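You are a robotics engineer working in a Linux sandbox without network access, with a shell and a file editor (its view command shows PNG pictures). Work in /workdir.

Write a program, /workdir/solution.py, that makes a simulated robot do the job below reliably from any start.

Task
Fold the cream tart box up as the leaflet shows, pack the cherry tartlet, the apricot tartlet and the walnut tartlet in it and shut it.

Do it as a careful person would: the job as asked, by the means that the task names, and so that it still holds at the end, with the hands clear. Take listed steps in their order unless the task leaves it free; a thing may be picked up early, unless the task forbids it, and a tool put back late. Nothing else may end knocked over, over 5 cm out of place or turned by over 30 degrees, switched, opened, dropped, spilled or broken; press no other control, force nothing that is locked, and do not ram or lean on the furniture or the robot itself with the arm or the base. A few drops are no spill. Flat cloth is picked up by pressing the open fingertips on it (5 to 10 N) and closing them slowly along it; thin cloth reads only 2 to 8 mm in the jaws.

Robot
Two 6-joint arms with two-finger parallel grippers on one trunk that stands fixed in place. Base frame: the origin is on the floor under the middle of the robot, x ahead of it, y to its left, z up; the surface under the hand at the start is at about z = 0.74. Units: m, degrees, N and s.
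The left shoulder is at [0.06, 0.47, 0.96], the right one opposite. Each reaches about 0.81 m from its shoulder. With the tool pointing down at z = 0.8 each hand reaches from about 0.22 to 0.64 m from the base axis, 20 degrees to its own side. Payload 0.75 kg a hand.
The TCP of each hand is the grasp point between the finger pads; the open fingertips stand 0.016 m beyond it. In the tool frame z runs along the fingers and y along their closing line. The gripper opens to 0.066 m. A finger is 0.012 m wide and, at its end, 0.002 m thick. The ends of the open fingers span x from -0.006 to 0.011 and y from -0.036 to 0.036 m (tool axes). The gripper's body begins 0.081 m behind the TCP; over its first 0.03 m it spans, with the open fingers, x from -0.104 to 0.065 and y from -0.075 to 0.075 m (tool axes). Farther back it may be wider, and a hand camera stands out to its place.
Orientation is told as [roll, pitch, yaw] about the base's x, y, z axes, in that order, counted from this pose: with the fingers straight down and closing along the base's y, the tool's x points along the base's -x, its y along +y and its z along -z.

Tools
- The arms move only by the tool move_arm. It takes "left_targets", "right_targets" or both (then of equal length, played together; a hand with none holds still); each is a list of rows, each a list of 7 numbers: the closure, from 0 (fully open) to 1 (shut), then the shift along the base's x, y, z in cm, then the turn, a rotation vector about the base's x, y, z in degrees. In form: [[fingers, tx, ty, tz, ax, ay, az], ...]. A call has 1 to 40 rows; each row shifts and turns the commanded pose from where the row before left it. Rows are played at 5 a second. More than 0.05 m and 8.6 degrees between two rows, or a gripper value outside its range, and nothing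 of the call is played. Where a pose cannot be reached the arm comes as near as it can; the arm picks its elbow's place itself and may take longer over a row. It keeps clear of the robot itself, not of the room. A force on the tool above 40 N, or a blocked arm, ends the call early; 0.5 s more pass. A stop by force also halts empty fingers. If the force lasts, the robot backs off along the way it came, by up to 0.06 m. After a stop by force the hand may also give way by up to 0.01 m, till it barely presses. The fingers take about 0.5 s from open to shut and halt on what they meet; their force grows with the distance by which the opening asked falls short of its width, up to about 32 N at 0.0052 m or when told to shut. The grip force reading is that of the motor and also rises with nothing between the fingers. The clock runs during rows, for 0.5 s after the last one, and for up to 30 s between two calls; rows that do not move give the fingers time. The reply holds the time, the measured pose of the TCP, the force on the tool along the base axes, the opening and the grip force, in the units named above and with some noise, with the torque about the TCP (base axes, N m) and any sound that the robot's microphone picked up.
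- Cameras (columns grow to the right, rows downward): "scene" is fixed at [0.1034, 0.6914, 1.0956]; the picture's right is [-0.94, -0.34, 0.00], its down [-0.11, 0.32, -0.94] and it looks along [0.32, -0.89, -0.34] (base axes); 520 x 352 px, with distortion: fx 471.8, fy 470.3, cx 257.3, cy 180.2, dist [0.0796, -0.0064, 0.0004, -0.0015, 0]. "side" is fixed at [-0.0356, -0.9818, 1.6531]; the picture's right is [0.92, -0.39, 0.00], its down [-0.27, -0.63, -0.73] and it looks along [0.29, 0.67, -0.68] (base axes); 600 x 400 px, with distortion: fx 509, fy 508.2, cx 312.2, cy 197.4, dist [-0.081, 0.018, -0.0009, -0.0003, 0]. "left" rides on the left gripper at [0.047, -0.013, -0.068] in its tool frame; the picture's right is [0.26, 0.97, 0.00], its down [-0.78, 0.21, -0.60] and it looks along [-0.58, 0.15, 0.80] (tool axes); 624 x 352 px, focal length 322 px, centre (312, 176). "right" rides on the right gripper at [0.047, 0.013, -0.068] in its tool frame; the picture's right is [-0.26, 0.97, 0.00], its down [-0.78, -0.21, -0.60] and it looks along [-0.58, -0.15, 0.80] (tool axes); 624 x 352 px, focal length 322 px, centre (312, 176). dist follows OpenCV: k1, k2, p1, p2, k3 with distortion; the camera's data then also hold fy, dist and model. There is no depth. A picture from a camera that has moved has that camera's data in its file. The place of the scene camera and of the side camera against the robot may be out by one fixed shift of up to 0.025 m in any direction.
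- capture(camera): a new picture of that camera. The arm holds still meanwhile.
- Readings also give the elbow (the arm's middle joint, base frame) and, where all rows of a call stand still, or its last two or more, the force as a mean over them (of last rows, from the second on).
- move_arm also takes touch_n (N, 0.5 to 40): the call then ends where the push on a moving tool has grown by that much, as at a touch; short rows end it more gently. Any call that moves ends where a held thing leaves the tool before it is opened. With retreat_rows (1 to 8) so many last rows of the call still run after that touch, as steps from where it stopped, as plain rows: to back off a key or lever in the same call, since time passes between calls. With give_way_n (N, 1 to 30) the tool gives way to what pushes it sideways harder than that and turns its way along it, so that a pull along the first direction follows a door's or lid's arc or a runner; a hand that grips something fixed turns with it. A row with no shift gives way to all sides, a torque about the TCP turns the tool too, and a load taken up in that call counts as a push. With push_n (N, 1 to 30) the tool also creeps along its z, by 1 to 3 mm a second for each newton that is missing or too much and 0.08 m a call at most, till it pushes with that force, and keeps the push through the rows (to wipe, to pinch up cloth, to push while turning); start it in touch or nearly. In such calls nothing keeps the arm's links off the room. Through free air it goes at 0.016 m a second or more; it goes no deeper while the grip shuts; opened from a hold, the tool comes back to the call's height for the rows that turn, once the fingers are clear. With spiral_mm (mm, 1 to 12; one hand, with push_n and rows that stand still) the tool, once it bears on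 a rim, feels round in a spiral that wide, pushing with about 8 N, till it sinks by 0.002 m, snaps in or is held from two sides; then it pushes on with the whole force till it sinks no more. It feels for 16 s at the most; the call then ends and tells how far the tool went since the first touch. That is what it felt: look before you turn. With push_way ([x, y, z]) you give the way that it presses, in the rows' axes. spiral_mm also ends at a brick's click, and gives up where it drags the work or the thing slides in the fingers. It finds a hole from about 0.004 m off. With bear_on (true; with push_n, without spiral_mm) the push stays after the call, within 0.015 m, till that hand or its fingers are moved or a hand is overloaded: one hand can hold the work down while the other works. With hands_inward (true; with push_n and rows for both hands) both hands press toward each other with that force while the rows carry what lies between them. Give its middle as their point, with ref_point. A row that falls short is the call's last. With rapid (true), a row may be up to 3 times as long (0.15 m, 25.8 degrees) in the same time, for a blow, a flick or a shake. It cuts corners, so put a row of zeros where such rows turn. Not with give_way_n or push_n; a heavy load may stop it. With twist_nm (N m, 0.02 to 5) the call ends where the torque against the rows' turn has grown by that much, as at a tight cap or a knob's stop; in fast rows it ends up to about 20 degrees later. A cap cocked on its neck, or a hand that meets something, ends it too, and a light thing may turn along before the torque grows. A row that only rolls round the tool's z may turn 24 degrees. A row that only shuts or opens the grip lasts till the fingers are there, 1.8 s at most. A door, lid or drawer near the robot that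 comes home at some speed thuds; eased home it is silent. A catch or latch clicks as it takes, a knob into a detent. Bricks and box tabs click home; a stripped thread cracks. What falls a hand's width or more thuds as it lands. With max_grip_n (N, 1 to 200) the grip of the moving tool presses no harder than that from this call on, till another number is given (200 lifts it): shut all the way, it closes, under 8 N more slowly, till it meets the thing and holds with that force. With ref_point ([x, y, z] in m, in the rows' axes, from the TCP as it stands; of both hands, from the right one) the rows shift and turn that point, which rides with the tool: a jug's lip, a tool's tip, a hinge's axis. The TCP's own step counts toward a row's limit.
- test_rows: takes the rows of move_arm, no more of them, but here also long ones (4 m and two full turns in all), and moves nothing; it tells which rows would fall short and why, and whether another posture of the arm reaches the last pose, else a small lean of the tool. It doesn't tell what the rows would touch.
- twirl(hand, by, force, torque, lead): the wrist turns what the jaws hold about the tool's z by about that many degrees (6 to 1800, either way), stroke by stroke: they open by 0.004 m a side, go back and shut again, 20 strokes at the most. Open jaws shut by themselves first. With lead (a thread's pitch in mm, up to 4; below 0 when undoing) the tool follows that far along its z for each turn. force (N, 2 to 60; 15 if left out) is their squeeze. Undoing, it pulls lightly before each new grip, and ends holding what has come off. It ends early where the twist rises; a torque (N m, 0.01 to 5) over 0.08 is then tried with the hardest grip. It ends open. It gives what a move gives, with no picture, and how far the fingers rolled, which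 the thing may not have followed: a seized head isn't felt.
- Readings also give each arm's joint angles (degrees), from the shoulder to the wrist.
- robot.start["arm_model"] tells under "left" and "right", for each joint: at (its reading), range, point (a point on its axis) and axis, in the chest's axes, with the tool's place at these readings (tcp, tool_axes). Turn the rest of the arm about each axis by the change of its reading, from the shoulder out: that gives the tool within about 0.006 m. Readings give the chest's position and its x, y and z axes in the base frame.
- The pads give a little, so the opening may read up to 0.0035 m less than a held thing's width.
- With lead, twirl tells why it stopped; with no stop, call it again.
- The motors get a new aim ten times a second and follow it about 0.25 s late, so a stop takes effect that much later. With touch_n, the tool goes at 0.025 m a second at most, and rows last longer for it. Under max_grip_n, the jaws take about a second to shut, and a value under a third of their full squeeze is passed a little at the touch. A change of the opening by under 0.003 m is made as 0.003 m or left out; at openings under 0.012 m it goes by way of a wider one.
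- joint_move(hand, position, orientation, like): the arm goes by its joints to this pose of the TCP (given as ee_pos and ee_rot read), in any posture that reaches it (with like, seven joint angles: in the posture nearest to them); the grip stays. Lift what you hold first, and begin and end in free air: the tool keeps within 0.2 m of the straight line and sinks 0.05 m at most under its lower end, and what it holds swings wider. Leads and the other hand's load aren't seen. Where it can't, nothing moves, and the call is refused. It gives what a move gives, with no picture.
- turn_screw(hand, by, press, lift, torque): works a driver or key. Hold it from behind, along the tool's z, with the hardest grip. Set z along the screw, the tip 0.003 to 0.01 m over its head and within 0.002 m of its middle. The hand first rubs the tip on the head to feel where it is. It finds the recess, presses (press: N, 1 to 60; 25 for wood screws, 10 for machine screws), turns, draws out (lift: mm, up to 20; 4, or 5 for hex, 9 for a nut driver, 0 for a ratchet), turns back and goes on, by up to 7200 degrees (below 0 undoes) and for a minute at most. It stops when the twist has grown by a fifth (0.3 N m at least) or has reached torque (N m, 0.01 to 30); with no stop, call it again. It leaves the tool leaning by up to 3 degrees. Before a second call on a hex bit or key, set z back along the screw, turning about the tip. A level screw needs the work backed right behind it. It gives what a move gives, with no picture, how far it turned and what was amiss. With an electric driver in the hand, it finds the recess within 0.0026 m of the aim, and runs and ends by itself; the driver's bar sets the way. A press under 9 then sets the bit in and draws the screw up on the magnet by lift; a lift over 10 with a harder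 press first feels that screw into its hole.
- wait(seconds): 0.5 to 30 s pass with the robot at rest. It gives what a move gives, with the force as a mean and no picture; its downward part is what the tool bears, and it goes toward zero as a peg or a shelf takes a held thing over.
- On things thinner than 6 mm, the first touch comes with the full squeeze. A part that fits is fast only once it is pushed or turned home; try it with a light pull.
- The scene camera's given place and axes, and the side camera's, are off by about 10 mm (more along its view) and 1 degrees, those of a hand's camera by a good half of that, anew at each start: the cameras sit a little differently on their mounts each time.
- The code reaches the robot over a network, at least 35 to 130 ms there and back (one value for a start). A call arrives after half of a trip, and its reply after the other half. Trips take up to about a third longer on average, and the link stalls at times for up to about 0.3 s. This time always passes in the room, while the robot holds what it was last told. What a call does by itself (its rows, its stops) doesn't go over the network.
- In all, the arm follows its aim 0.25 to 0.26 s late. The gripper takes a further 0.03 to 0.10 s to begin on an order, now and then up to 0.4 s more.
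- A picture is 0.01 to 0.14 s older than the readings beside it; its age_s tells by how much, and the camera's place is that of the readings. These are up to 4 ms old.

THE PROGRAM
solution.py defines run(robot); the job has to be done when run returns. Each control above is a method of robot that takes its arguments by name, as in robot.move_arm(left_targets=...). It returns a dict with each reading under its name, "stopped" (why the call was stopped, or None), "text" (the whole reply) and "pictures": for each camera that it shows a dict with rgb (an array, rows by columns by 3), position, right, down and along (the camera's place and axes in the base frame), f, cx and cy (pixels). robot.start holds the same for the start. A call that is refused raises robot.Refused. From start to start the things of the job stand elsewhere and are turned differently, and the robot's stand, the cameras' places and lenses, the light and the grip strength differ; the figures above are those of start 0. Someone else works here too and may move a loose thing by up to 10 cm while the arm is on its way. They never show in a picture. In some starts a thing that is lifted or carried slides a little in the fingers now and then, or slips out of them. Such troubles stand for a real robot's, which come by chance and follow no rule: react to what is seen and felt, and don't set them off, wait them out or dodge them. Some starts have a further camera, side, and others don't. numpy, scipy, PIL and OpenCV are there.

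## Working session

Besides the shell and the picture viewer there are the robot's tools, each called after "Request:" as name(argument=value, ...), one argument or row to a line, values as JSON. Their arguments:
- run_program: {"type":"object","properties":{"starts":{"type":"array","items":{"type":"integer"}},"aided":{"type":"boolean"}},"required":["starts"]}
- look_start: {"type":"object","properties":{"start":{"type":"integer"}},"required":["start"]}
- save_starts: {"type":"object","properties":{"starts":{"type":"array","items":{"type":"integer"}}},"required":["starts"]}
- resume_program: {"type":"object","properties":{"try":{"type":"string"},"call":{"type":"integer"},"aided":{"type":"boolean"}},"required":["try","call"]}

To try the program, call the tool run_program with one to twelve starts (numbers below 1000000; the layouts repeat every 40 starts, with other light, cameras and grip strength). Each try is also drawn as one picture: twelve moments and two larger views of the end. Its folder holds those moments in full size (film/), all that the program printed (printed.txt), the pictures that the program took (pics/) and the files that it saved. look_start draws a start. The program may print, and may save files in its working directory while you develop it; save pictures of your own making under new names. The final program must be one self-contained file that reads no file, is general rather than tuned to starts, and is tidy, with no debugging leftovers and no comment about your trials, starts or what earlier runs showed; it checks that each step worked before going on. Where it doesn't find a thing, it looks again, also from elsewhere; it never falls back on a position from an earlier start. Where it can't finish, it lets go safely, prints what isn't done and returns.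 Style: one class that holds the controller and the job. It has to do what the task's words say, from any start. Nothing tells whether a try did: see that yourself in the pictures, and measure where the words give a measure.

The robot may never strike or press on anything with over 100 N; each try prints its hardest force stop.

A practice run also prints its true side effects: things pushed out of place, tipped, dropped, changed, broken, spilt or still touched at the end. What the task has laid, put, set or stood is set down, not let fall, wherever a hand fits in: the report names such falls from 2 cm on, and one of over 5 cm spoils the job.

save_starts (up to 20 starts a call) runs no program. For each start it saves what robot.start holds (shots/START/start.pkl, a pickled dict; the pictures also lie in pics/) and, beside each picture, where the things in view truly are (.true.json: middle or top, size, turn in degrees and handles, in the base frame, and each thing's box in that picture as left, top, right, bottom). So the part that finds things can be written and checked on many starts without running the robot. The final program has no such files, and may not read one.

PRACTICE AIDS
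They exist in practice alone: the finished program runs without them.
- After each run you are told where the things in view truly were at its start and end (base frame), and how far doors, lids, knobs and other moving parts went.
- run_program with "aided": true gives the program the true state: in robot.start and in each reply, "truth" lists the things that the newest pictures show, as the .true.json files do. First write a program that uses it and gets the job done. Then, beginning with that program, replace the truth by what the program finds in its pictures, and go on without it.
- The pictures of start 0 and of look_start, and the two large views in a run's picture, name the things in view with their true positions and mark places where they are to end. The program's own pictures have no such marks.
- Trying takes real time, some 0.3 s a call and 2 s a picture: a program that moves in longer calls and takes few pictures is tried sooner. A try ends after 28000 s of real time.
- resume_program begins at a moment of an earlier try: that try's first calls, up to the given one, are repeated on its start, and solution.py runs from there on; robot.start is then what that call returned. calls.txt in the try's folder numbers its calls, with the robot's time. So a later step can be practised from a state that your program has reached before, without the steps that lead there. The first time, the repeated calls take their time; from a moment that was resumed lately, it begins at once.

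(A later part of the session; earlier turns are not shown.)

```bash
cd /workdir; cat src/d_box.py src/e_eyes.py
```

```text
    # ------------------------------------------------------------------ the box's shape

    def frames(self, state=None):
        """For each panel, the rotation and the shift that carry it from the flat blank to where it is."""
        state = self.state if state is None else state
        axes = np.cross([panel.out for panel in PANELS.values()], Z)
        axes[0] = Z
        rotations = from_vector(axes * state[2:CREASES.stop, None])
        shifts = np.tile([*state[:2], TABLE], (len(PANELS), 1))
        for panel in list(PANELS.values())[1:]:
            parent, bend = PANELS[panel.parent].number, rotations[panel.number]
            shifts[panel.number] = shifts[parent] + rotations[parent] @ (panel.crease - bend @ panel.crease)
            rotations[panel.number] = rotations[parent] @ bend
        return rotations, shifts

    def angle(self, name):
        return np.degrees(self.state[PANELS[name].index])

    def spread(self, name):
        return np.degrees(np.sqrt(self.doubt[PANELS[name].index, PANELS[name].index]))

    def expect(self, name, degrees, spread):
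        """Take a crease to be bent about so far, till a picture tells better."""
        index = PANELS[name].index
        self.doubt[index], self.doubt[:, index] = 0, 0
        self.state[index], self.doubt[index, index] = np.radians(degrees), np.radians(spread) ** 2

    def touched(self):
        """Allow for the box having slid a little."""
        self.doubt[BOX, BOX] += np.diag([0.008, 0.008, 0.05]) ** 2

    def box_axes(self):
        return from_vector(self.state[2] * Z)

    def box_point(self, u=0, v=0, z=0):
        """A point in mm from the middle of the box's base, with z from the table."""
        return np.r_[self.state[:2], TABLE] + self.box_axes() @ np.array([u, v, z]) * MM

    def box_points(self, frames=None):
        """Points along the edges of all panels."""
        rotations, shifts = (part[EDGES.owner] for part in frames or self.frames())
        return np.einsum('nij,nj->ni', rotations, EDGES.point) + shifts

    def crease(self, name, along=0.0, facing=Y):
        """A panel's crease, at so many mm along it from its point. `facing` (blank axes) tells which way is along."""
        panel = PANELS[name]
        rotation, shift = (part[PANELS[panel.parent].number] for part in self.frames())
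        return SimpleNamespace(point=shift + rotation @ (panel.crease + facing * along * MM), along=rotation @ facing,
                               out=rotation @ panel.out, plane=rotation @ np.column_stack([panel.out, Z]))

    @staticmethod
    def astride(crease, place, lean, width=0, finger=0, gap=None, force=(0, 0), rows=3):
        """A pose with the jaws across a crease, leaning inward by `lean`.

        `place` (mm outward and up from the crease) is that of the outer (1) or inner (-1) fingertip or of
        the point between them (0) when the jaws stand `width` apart."""
        middle = np.array(place) - finger * polar(width / 2, lean)
        return pose(crease.point + crease.plane @ middle * MM, hand_axes(crease.plane @ polar(1, 90 + lean), crease.along),
                    (width if gap is None else gap) * MM, crease.plane @ force, rows)

    @staticmethod
    def cast(frames, origin, rays):
        """How many ray lengths away each ray meets the box, and whether it meets a cream face there."""
        rotations, shifts = (part[SLABS.owner] for part in frames)
        normals = np.einsum('sij,skj->ski', rotations, SLABS.normal)
        room = SLABS.offset + np.einsum('ski,si->sk', normals, shifts - origin)
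        slope = (rays @ normals.reshape(-1, 3).T).reshape(-1, *room.shape) + 1e-12
        reach = room / slope
        enter = np.where(slope < 0, reach, -np.inf)
        first = enter.max(2)
        first[(first < 0) | (first > np.where(slope > 0, reach, np.inf).min(2))] = np.inf
        ray, slab = np.arange(len(rays)), first.argmin(1)
        return first[ray, slab], np.isfinite(first[ray, slab]) & SLABS.card[slab, enter[ray, slab].argmax(1)]

    # ------------------------------------------------------------------ seeing

    @staticmethod
    def in_picture(camera, points, along):
        """Edge points as pixels, with the edge's normal there and the pixels it moves by for each metre (`pull`)."""
        local = (points - camera.place) @ camera.axes
        sheet = np.cross(local, along @ camera.axes)
        sheet /= np.maximum(np.linalg.norm(sheet[:, :2], axis=1, keepdims=True), 1e-12)
        return SimpleNamespace(point=points, pixel=project(camera, points), normal=sheet[:, :2],
                               pull=sheet @ camera.axes.T * camera.focal / np.maximum(local[:, 2:], 1e-3))

    @staticmethod
    def find_steps(image, edges, reach):
        """How many pixels along each edge's normal the image falls most steeply, and by how much it falls."""
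        offsets = either_way(min(np.max(reach), 40) + 2, 0.5)
        values = sample(image, edges.pixel[:, None] + offsets[:, None] * edges.normal[:, None])
        fall, offsets = np.nan_to_num(values[:, :-4] - values[:, 4:]), offsets[3:-3]
        before, here, after = fall[:, :-2], fall[:, 1:-1], fall[:, 2:]
        peaks = here * (here >= before) * (here >= after)
        best = np.arange(len(fall)), np.argmax(peaks * np.maximum(1 - (offsets / reach[:, None]) ** 2 / 1.5, 0), 1)
        between = (before - after)[best] / np.minimum((before - 2 * here + after)[best], -1e-6)
        return offsets[best[1]] + 0.25 * np.clip(between, -1, 1), peaks[best] * (np.abs(offsets[best[1]]) <= reach)

    def fit_mount(self, hand, picture):
        """Find how the camera sits on the hand from where its picture shows the open fingers."""
        tcp, axes = self.read_pose(hand)
        given = axes.T @ np.column_stack([picture['right'], picture['down'], picture['along']])
        mount = SimpleNamespace(place=axes.T @ (picture['position'] - tcp), axes=from_vector(to_vector(given)),
                                focal=picture['f'], centre=np.array([picture['cx'], picture['cy']]))
        dark = -np.sqrt(picture['rgb'].astype(np.float32).mean(2))
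        smooth = cv2.GaussianBlur(dark, (0, 0), 1.2)
        normal = self.in_picture(mount, FINGER_EDGES.point, FINGER_EDGES.along).normal
        error = np.zeros(6)
        for reach, step, width in ((15, 1.5, 4), (2, 0.5, 2)):
            trials = error[:3] + lattice(*[either_way(reach, step) * MM] * 3)
            pixels = project(mount, FINGER_EDGES.point - trials[:, None])
            fall = sample(smooth, pixels - width * normal) - sample(smooth, pixels + width * normal)
            error[:3] = trials[np.argmax(np.nansum(np.clip(fall, -1, 2.5), 1))]
        mount.place = mount.place + error[:3]
        prior = np.diag([140.0] * 3 + [100.0] * 3) ** 2
        for reach in (4, 4, 3, 2, 2, 1.5, 1.5, 1.5):
            edges = self.in_picture(mount, FINGER_EDGES.point, FINGER_EDGES.along)
            offset, fall = self.find_steps(dark, edges, np.full(len(normal), reach))
            slopes = -np.c_[edges.pull, np.cross(edges.point - mount.place, edges.pull)]
            weighted = slopes.T * np.clip((fall - 0.7) / 1.5, 0, 1) ** 2 / np.hypot(1, offset / 0.3)
            change = np.linalg.solve(weighted @ slopes + prior, weighted @ offset - prior @ error)
            error += change
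            mount.place, mount.axes = mount.place + change[:3], from_vector(change[3:]) @ mount.axes
        fingers = np.zeros(dark.shape, np.uint8)
        for sign in (-1, 1):
            corners = [(x, sign * (33 + y), 16 - up) for up in (0, 62)
                       for x in (-0.4 - 0.4 * up, 9.1 + 0.25 * up) for y in (0.08 * up, 3 + 0.45 * up)]
            cv2.fillConvexPoly(fingers, cv2.convexHull(np.int32(project(mount, np.array(corners) * MM))), 1)
        mount.fingers = cv2.dilate(fingers, np.ones((7, 7), np.uint8))
        self.mounts[hand] = mount

    def camera(self, view, state):
        """The camera that took a view, according to an estimate."""
        mount = self.mounts[view.hand]
        tip, axes = self.true_pose(view.hand, view.joints, state[ARM[view.hand]])
        axes = from_vector(state[JITTER][3:]) @ axes
        return SimpleNamespace(place=tip + state[JITTER][:3] + axes @ (mount.place - TIP), axes=axes @ mount.axes,
                               focal=mount.focal, centre=mount.centre)

    def photograph(self, hand):
        """A picture by an open hand: `cream` is high on card, `tint` holds warmth and brightness; NaN on the robot."""
        picture = self.call('capture', camera=hand)['pictures'][hand]
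        if hand not in self.mounts:
            self.fit_mount(hand, picture)
        view = SimpleNamespace(hand=hand, joints=self.joints(hand))
        camera, hidden = self.camera(view, self.state), self.mounts[hand].fingers.copy()
        other = LEFT if hand == RIGHT else RIGHT
        tip, axes = self.true_pose(other)
        elbow, _, wrist = self.forward(other, self.joints(other))[3][2:5]
        half = self.gap(other) / 2 / MM
        balls = [(tip + axes @ (x, sign * y, -up) * MM, radius * MM) for sign in (-1, 1) for x, y, up, radius in (
            (0, half, 5, 12), (0, half + 6, 28, 20), (0, half + 12, 62, 30), (0, 45, 115, 42), (-65, 0, 130, 42))]
        balls += [(wrist + share * (end - wrist), 0.05) for end in (elbow, (tip + wrist) / 2)
                  for share in np.linspace(0, 1, 7)]
        for middle, radius in balls:
            depth = (middle - camera.place) @ camera.axes[:, 2]
            if depth > 0.5 * np.linalg.norm(middle - camera.place):
                size = camera.focal * radius * np.linalg.norm(middle - camera.place) / depth ** 2
                cv2.circle(hidden, np.int32(project(camera, middle)).tolist(), int(size), 1, -1)
        logs = np.log(cv2.GaussianBlur(picture['rgb'].astype(np.float32), (0, 0), 0.7) + 6)
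        logs[hidden > 0] = np.nan
        red, green, blue = logs.transpose(2, 0, 1)
        view.cream, view.tint = 3.5 * (green - red) + blue - 0.75 * green, (red - blue, green.copy())
        return view

    def outline(self, view, state, panels):
        """The points of these panels' edges where the view should show card on one side and none on the other."""
        frames, camera = self.frames(state), self.camera(view, state)
        edges = self.in_picture(camera, self.box_points(frames), np.einsum('nij,nj->ni', frames[0][EDGES.owner], EDGES.along))
        beside = edges.pixel[:, None] + np.array([[-3], [3]]) * edges.normal[:, None]
        scale = np.linalg.norm(edges.pull, axis=1)
        chosen = np.flatnonzero(panels[EDGES.owner] & np.isfinite(sample(view.cream, beside)).all(1) & (scale < 1e4))
        rays, across = edges.point[chosen] - camera.place, 1.2 * edges.pull[chosen] / scale[chosen, None] ** 2
        reach, card = self.cast(frames, camera.place, np.vstack([rays, rays - across, rays + across]))
        card = card.reshape(3, -1).astype(int)
        sign = (card[1] - card[2]) * (reach[:len(rays)] > 0.998)
        chosen, sign = chosen[sign != 0], sign[sign != 0, None]
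        return SimpleNamespace(point=edges.point[chosen], pixel=edges.pixel[chosen], normal=sign * edges.normal[chosen],
                               pull=sign * edges.pull[chosen], scale=scale[chosen], owner=EDGES.owner[chosen],
                               crease=EDGES.crease[chosen], count=len(chosen), camera=camera, frames=frames)

    def slide_to_fit(self, view, state, panels, reach, swing, step):
        """The estimate with the box shifted and turned to where its outline fits the view best."""
        edges = self.outline(view, state, panels)
        if edges.count < 10:
            return state
        some = slice(None, None, 1 + edges.count // 200)
        middle, across = np.r_[state[:2], TABLE], 0.8 * step * unit(edges.pull[some])
        shifts = lattice(either_way(reach, step), either_way(reach, step), [0])
        yaws, scores = either_way(np.radians(swing), step / 0.17), []
        for yaw in yaws:
            inside, outside = (sample(view.cream, project(
                edges.camera, (edges.point[some] + side * across - middle) @ from_vector(yaw * Z).T
                + middle + shifts[:, None])) for side in (-1, 1))
            scores.append(np.nansum(np.clip((inside - outside) / 0.45, -1, 1), 1)
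                          - 3 * (shifts ** 2).sum(1) / reach ** 2 - 3 * (yaw / yaws[-1]) ** 2)
        yaw, shift = np.unravel_index(np.argmax(scores), (len(yaws), len(shifts)))
        state = state.copy()
        state[BOX] += [*shifts[shift, :2], yaws[yaw]]
        return state

    def bend_to_fit(self, view, state, doubt, panel, panels):
        """The best fit of these panels to the view, of those with one crease bent to each angle that looks likely."""
        spread, moved = np.sqrt(doubt[panel.index, panel.index]), panels & CHAINS[:, panel.number]
        length = np.max((EDGES.point[moved[EDGES.owner]] - panel.crease) @ panel.out)
        angles = np.unique(np.maximum(self.state[panel.index] + either_way(2.5 * spread, 0.0018 / length), 0))
        trials = np.tile(state, (len(angles), 1))
        trials[:, panel.index] = angles
        scores = -0.5 * ((angles - self.state[panel.index]) / spread) ** 2
        for number, trial in enumerate(trials):
            edges = self.outline(view, trial, moved)
            if edges.count:
                fall = self.find_steps(view.cream, edges, np.maximum(0.0015 * edges.scale, 1.2))[1]
                scores[number] += np.sum(np.clip(fall / 0.25, 0, 1) - 0.45)
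        fits = []
        while len(fits) < 4 and np.isfinite(scores.max()):
            best = scores.argmax()
            scores[max(best - 2, 0):best + 3] = -np.inf
            fits.append(self.refine(view, trials[best], doubt, panels, (3.5, 2.5, 1.5)))
        return max(fits, key=lambda fit: fit.score)

    def slopes(self, view, state, edges):
        """How many pixels each edge point moves by for each unit of each figure of the estimate."""
        def turning(middle):
            return np.cross(edges.point - middle, edges.pull)

        slopes = np.zeros((edges.count, len(state)))
        slopes[:, :2] = edges.pull[:, :2]
        for panel in PANELS.values():
            rotation, shift = (part[panel.number] for part in edges.frames)
            axis = rotation @ np.cross(panel.out, Z) if panel.parent else Z
            slopes[:, panel.index] = CHAINS[edges.owner, panel.number] * (turning(shift + rotation @ panel.crease) @ axis)
        tcp, axes, jacobian, _ = self.forward(view.hand, view.joints + state[ARM[view.hand]][:6])
        slopes[:, JITTER] = -np.c_[edges.pull, turning(tcp + axes @ TIP)]
        slopes[:, ARM[view.hand]] = -np.c_[np.c_[edges.pull, turning(tcp)] @ jacobian, edges.pull, edges.pull @ axes]
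        return slopes

    def refine(self, view, state, doubt, panels, reaches):
        """Kalman update of the estimate by the edges found within ever smaller reaches (mm) of a first guess."""
        fit = SimpleNamespace(state=state, doubt=doubt, found=np.zeros(len(PANELS)), sought=np.zeros(len(PANELS)))
        for reach in reaches:
            edges = self.outline(view, fit.state, panels)
            if edges.count < 5:
                break
            window = np.maximum(reach * MM * edges.scale, 2.0)
            offset, fall = self.find_steps(view.cream, edges, window)
            slopes = self.slopes(view, fit.state, edges)
            noise = np.hypot(1.0, np.where(edges.crease, 0.0016, 0.0008) * edges.scale)
            trust, miss = np.clip((fall - 0.1) / 0.15, 0, 1) / noise ** 2, 0 * offset
            for _ in range(4):
                weighted = slopes.T * trust / (1 + (miss / (0.3 * window)) ** 2)
                fit.doubt = np.linalg.solve(np.eye(len(state)) + doubt @ weighted @ slopes, doubt)
                state = self.state + fit.doubt @ weighted @ (offset + slopes @ (fit.state - self.state))
                miss = offset - slopes @ (state - fit.state)
            fit.state = state
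            fit.found = np.bincount(edges.owner, (fall > 0.12) & (np.abs(miss) < 0.75 * window), len(PANELS))
            fit.sought = np.bincount(edges.owner, minlength=len(PANELS))
        fit.share = fit.found.sum() / max(fit.sought.sum(), 1)
        change = fit.state - self.state
        fit.score = fit.found.sum() - 0.6 * fit.sought.sum() - 0.25 * change @ np.linalg.solve(doubt, change)
        return fit

    def match(self, view, reach=0.0):
        """Fit the estimate to a view. With `reach`, the box may lie that far from where it is thought to."""
        state, doubt = self.state, self.doubt.copy()
        spread = np.sqrt(np.diag(doubt))
        unsure = np.r_[False, spread[CREASES] > np.radians(SURE)]
        sure = ~CHAINS[:, unsure].any(1)
        if reach:
            doubt[BOX, BOX] += np.diag([reach, reach, 0.5]) ** 2
            for share in (1, 0.25):
                state = self.slide_to_fit(view, state, sure, share * reach, share * 40, 0.011)
        if spread[ARM[view.hand]][3:6].max() > 0.02:
            reaches = (24, 18, 12, 8, 5, 3, 2)
        else:
            state, reaches = self.slide_to_fit(view, state, sure, 0.021, 7, 0.003), (4, 3, 2)
        fit = self.refine(view, state, doubt, sure, reaches)
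        for panel in PANELS.values():
            if unsure[panel.number]:
                unsure[panel.number] = False
                fit = self.bend_to_fit(view, fit.state, doubt, panel, ~CHAINS[:, unsure].any(1))
        fit = self.refine(view, fit.state, doubt, ~unsure, (3, 2, 1.5))
        for panel in list(PANELS.values())[1:]:
            moved = CHAINS[:, panel.number]
            if fit.share > 0.5 and fit.found[moved].sum() < 0.85 * fit.sought[moved].sum() - 4:
                wider = doubt.copy()
                wider[panel.index, panel.index] += np.radians(12) ** 2
                other = self.bend_to_fit(view, fit.state, wider, panel, ~unsure)
                if min(other.score - fit.score, other.found.sum() - fit.found.sum()) > 4:
                    fit, doubt = other, wider
        return fit

    def look(self, hand, reach=0.0):
        """Update the estimate by a new picture, and tell whether the picture agreed with it."""
        view = self.view = self.photograph(hand)
        self.state[JITTER], self.doubt[JITTER], self.doubt[:, JITTER] = 0, 0, 0
        self.doubt[JITTER, JITTER] = np.diag(JITTER_SPREAD ** 2)
        self.doubt[ARM[hand], ARM[hand]] += np.diag(ARM_DRIFT ** 2)
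        fit = self.match(view)
        if reach and fit.share < 0.85:
            fit = max(fit, self.match(view, reach), key=lambda one: one.score)
        view.fit = fit
        if fit.share < 0.6 or fit.found.sum() < (50 if reach else 12):
            return not reach and fit.sought.sum() < 20
        self.state, self.doubt = fit.state, (fit.doubt + fit.doubt.T) / 2
        return True

    def from_above(self, view, height):
        """A view's `tint` on the table's grid, for things of this height."""
        camera = self.camera(view, np.r_[self.state[:JITTER.start], view.fit.state[JITTER]])
        cells = np.dstack([GRID, np.full(GRID.shape[:2], TABLE + height)])
        steep = unit(camera.place - cells)[..., 2] > 0.6
        return np.where(steep, [sample(image, project(camera, cells)) for image in view.tint], np.nan)

    def map_table(self, views):
        """Find how far each cell of the table lies inside anything that is neither wood nor the flat blank."""
        blank = np.zeros(GRID.shape[:2], np.uint8)
        for panel in PANELS.values():
            corners = np.array([self.box_point(*corner / MM)[:2] for corner in panel.outline])
            cv2.fillConvexPoly(blank, np.int32((corners - GRID[0, 0]) / CELL)[:, ::-1].copy(), 1)
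        maps = [self.from_above(view, 0.003) for view in views]
        for hand in HANDS:
            card = np.hstack([one[:, blank > 0] for one, view in zip(maps, views) if view.hand == hand])
            self.card_tint[hand] = np.nanmedian(card, 1)[:, None, None]
        warmth, light = np.stack([one - self.card_tint[view.hand] for one, view in zip(maps, views)], 1)
        wood = (warmth > 0.05) & (warmth < 0.75) & (light > -0.85)
        taken = (2 * wood.sum(0) < np.isfinite(warmth).sum(0)) & (cv2.dilate(blank, np.ones((7, 7))) == 0)
        taken &= GRID[..., 0] > 0.24
        taken = cv2.morphologyEx(np.uint8(taken), cv2.MORPH_OPEN, np.ones((4, 4)))
        for contour in cv2.findContours(taken, cv2.RETR_EXTERNAL, cv2.CHAIN_APPROX_SIMPLE)[0]:
            cv2.drawContours(taken, [contour], -1, int(cv2.contourArea(contour) > 150), -1)
        taken = cv2.morphologyEx(taken, cv2.MORPH_CLOSE, np.ones((25, 25)))
        self.clearance = CELL * (cv2.distanceTransform(1 - taken, cv2.DIST_L2, 5)
                                 - cv2.distanceTransform(taken, cv2.DIST_L2, 5))

    def tartlets_in_view(self):
        """The middles of the golden discs of a tartlet's size that the last picture shows."""
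        golden = (self.from_above(self.view, 0.017) - self.card_tint[self.view.hand])[0]
        seen, golden = np.float32(np.isfinite(golden)), np.float32(np.clip(np.nan_to_num(golden), 0, 0.8))
        radius = np.hypot(*np.meshgrid(*[either_way(0.036, CELL)] * 2))

        def mean(inner, outer):
            ring = np.float32((radius >= inner) & (radius < outer))
            area = cv2.filter2D(seen, -1, ring, borderType=cv2.BORDER_CONSTANT)
            total = cv2.filter2D(golden, -1, ring, borderType=cv2.BORDER_CONSTANT)
            return np.where(area > 0.6 * ring.sum(), total / np.maximum(area, 1), np.nan)

        crust = mean(0.015, 0.026)
        score = np.nan_to_num(np.where(crust > 0.5, crust - mean(0.026, 0.035), 0))
        found = []
        while score.max() > 0.25:
            middle = GRID[np.unravel_index(score.argmax(), score.shape)]
            score[np.linalg.norm(GRID - middle, axis=2) < 0.042] = 0
            found.append(np.r_[middle, TABLE])
        return found
```

```bash
cd /workdir; cat src/f_moves.py
```

```text
    # ------------------------------------------------------------------ moves

    def go(self, hand, *way, **options):
        self.move({hand: way}, **options)

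    def here(self, hand):
        return self.arms[hand].aim or pose(*self.true_pose(hand))

    def pause(self, seconds):
        self.call('wait', seconds=seconds)

    def travel(self, hand, goal, height=0.12):
        """Go to a pose in free air by way of a safe height."""
        start, level = self.here(hand), TABLE + height
        way = [pose([*start.tip[:2], level], start.axes)] if start.tip[2] < level else []
        over = pose([*goal.tip[:2], max(level, goal.tip[2])], goal.axes, goal.gap)
        way += self.unwound(hand, way[-1] if way else start, over)
        self.go(hand, *way, shifted(goal), shifted(goal), free=True)

    def unwound(self, hand, start, goal):
        """Poses on a straight line that roll the wrist the way round that its range allows."""
        shoulder, ends = self.arms[hand].points[1], []
        for end in (start, goal):
            wrist = end.tip - HAND * end.axes[:, 2]
            heading = np.arctan2(wrist[1] - shoulder[1], wrist[0] - shoulder[0])
            tilt = Rotation.align_vectors([end.axes[:, 2]], [-Z])[0]
            level = tilt.inv().as_matrix() @ end.axes
            roll = (np.arctan2(-level[1, 0], -level[0, 0]) - heading + np.pi) % (2 * np.pi) - np.pi
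            ends.append(np.r_[end.tip, tilt.as_rotvec(), heading + roll])
        return [pose(now[:3], from_vector(now[3:6]) @ tool_axes([0, 0, np.degrees(now[6])]), goal.gap)
                for now in np.linspace(*ends, 5)[1:]]

    def park(self, hand):
        side = 1 if hand == LEFT else -1
        self.travel(hand, pose([0.3, 0.3 * side, 1.03], tool_axes([0, 0, -35 * side]), OPEN), self.headroom())

    def headroom(self):
        """A height over the table at which the hands pass over the box."""
        return max(self.box_points()[:, 2].max() - TABLE, 0.04) + 0.05

    def look_at(self, hand, target, facing, height, aside=0.1, reach=0.13):
        """Look at a point from so far above it and back from it, as near to that as the arm reaches."""
        shoulder = self.arms[hand].points[1]
        wrist = target + (height + HAND) * Z - aside * facing - shoulder
        wrist[:2] = unit(wrist[:2]) * np.clip(np.linalg.norm(wrist[:2]), 0.2, np.sqrt(0.55 ** 2 - wrist[2] ** 2))
        axes = hand_axes(shoulder + wrist - target, facing) @ turn(Y, 15)
        self.travel(hand, pose(shoulder + wrist + HAND * axes[:, 2], axes, OPEN), self.headroom())
        return self.look(hand, reach)

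    def survey(self, hand, *names, v=0):
        """Find the box and the angles of these creases, from more places than one if need be."""
        ahead = -Y if hand == LEFT else Y
        places = ((ahead, 0.28, 0.12), (X, 0.3, 0.1), (unit(ahead + X), 0.25, 0.2), (unit(ahead - X), 0.33, 0.05))
        found = False
        for facing, height, aside in places:
            found = self.look_at(hand, self.box_point(0, v), facing, max(height, self.headroom())) or found
            if found and all(self.spread(name) < SURE for name in names):
                return
        if not found:
            raise RuntimeError('the box is not to be seen')

    def aim(self, hand, target, shift, height=None):
        """Go near the pose that `target` gives, look at the box from there, and return the pose as it then is."""
        planned = target()
        self.travel(hand, shifted(planned, shift, gap=OPEN), height or self.headroom())
        if not self.look(hand) or np.linalg.norm(target().tip - planned.tip) > 0.025:
            raise RuntimeError('the box is not as it was')
        return target()

    def come_down(self, hand, goal, last=0.010):
        """Sink to just above a pose and trim the hand's place there."""
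        self.go(hand, shifted(goal, (last + 0.02) * Z), shifted(goal, last * Z, 3), hold=1, free=True)
        self.settle(hand, 0.002)

    def grip_card(self, hand, goal, force=25):
        """Shut the jaws on the faces of a panel."""
        self.go(hand, shifted(goal, rows=3, gap=0.0005), hold=2, max_grip_n=force)
        self.check_card(hand)

    def check_card(self, hand):
        if not 0.0008 < self.gap(hand) < 0.011:
            raise RuntimeError('the %s hand holds no card' % hand)

    def let_go(self, hand, gap=0.03, rise=0.04):
        here = self.here(hand)
        self.go(hand, shifted(here, rows=4, gap=gap), shifted(here, -rise * here.axes[:, 2], 2, gap=gap), free=True)
        self.touched()

    def lift_off(self, hand, rise=0.05):
        here = self.here(hand)
        self.go(hand, shifted(here, rows=2), shifted(here, 0.008 * Z, 2), shifted(here, rise * Z, 2), free=True)
        self.touched()

    def pressing(self, hand, u, v, lean):
        """The shut fingers on the flat card, leaning toward the hand's own side."""
        axes, side = self.box_axes(), 1 if hand == LEFT else -1
        return pose(self.box_point(u, v, 3 + 2 * np.sin(np.radians(lean))),
                    hand_axes(axes @ np.r_[0, polar(1, 90 - side * lean)], axes[:, 0]), 0.0)

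    def hold_down(self, hand, u, v, lean, press=15, height=None):
        goal = self.aim(hand, lambda: self.pressing(hand, u, v, lean), 0.085 * Z, height)
        self.go(hand, shifted(goal, 0.08 * Z, 3), max_grip_n=200)
        self.come_down(hand, goal)
        self.go(hand, shifted(goal, rows=2), shifted(goal, rows=2, force=-press * Z))

    def withdraw(self):
        """Open both hands and draw them back along their fingers, clear of the box."""
        for hand in HANDS:
            self.arms[hand].aim = None
            here = self.here(hand)
            if here.tip[2] < TABLE + self.headroom():
                gap = min(self.gap(hand) + 0.016, OPEN)
                away = self.here(hand).tip - 0.05 * here.axes[:, 2] + 0.01 * Z
                away += 0.01 * unit(self.arms[hand].points[1] - away)
                with suppress(RuntimeError):
                    self.go(hand, shifted(here, rows=4, gap=gap), pose(away, here.axes, rows=4), max_grip_n=200)
        for hand in HANDS:
            with suppress(RuntimeError):
                self.park(hand)
        self.touched()

    # ------------------------------------------------------------------ placing the box

    def station(self, wanted, work, swing=12):
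        """The place (x, y, yaw) nearest to the wanted one where the box is clear of other things,
        and where the hands reach and have room for these (hand, pose) pairs."""
        def in_box(points):
            return (np.array(points) - self.box_point()) @ self.box_axes()

        changes = lattice(either_way(0.1, 0.01), either_way(0.16, 0.01), np.radians(either_way(swing, 4)))
        places = np.array([*wanted[:2], np.radians(wanted[2])]) + changes
        rotations, middles = from_vector(places[:, 2:] * Z), np.c_[places[:, :2], np.full(len(places), TABLE)]

        def placed(points):
            return np.einsum('kij,nj->kni', rotations, in_box(points)) + middles[:, None]

        solid, fault = list(self.box_points()[::8]), np.zeros(len(places))
        for hand, goal in work:
            solid += [goal.tip + goal.axes @ (x, sign * y, -up) for sign in (-1, 1) for y, up in (
                (goal.gap / 2 + 0.003, 0), (goal.gap / 2 + 0.04, 0.07), (0.075, 0.097)) for x in (-0.3 * up, 0.2 * up)]
            tcp, wrist = placed([goal.tip - goal.axes @ TIP, goal.tip - HAND * goal.axes[:, 2]]).transpose(1, 0, 2)
            fault += 3 * np.maximum(np.linalg.norm(wrist - self.arms[hand].points[1], axis=1) - REACH, 0)
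            fault += 3 * np.maximum(np.interp(tcp[:, 2], *TRUNK) - tcp[:, 0], 0)
        cells = (placed([point for point in solid if point[2] < TABLE + 0.032])[..., :2] - GRID[0, 0]) / CELL
        fault += np.maximum(0.012 - np.fmin.reduce(sample(self.clearance, cells[..., ::-1]), 1), 0)
        return places[np.argmin(15 * fault + np.linalg.norm(changes * (1, 1, 0.25), axis=1))]

    def is_at(self, place, within=0.015):
        return np.linalg.norm((place - self.state[BOX]) * (1, 1, 0.12)) < within

    def carry_box(self, hand, place):
        """Slide the box, which the hand holds by a wall, to a new place."""
        here, (tip, _) = self.here(hand), self.true_pose(hand)
        swing, middle = from_vector((place[2] - self.state[2]) * Z), self.box_point()
        self.go(hand, pose(np.r_[place[:2], TABLE] + swing @ (here.tip - middle), swing @ here.axes, rows=3), step=0.012)
        self.state[BOX] = *(self.true_pose(hand)[0] + swing @ (middle - tip))[:2], place[2]
        self.touched()
        self.check_card(hand)

    def drag_blank(self, place):
        """Slide the flat blank over the table under the pressing fingertips."""
        goal = self.aim(RIGHT, lambda: pose(self.box_point(0, -60, 3), self.box_axes() @ tool_axes([0, 0, 90]), 0.04), 0.1 * Z)
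        shift = np.r_[place[:2] - self.state[:2], 0]
        self.come_down(RIGHT, goal)
        self.go(RIGHT, shifted(goal, 0, 2, -12 * Z), shifted(goal, 0, 1, 3 * unit(shift) - 12 * Z),
                shifted(goal, shift, 3, 3 * unit(shift) - 12 * Z), step=0.015)
        self.state[:2] += (self.true_pose(RIGHT)[0] - goal.tip)[:2]
        self.arms[RIGHT].aim.tip[:2] = self.true_pose(RIGHT)[0][:2]
        self.lift_off(RIGHT)

    def on_far_side(self):
        return self.astride(self.crease('far side', 30), polar(24, 100), -10, gap=34)

    def take_far_side(self):
        goal = self.aim(RIGHT, self.on_far_side, 0.055 * Z)
        self.go(RIGHT, shifted(goal, 0.04 * Z), goal, hold=1, free=True)
        self.grip_card(RIGHT, goal)

    def bring_box(self, place):
        """Have the right hand bring the open box to a place, unless it is there."""
        if self.is_at(place):
            return
        if self.angle('far side') < 60:
            self.drag_blank(place)
        else:
            self.take_far_side()
            self.carry_box(RIGHT, place)
            self.let_go(RIGHT)
        self.survey(RIGHT)
```

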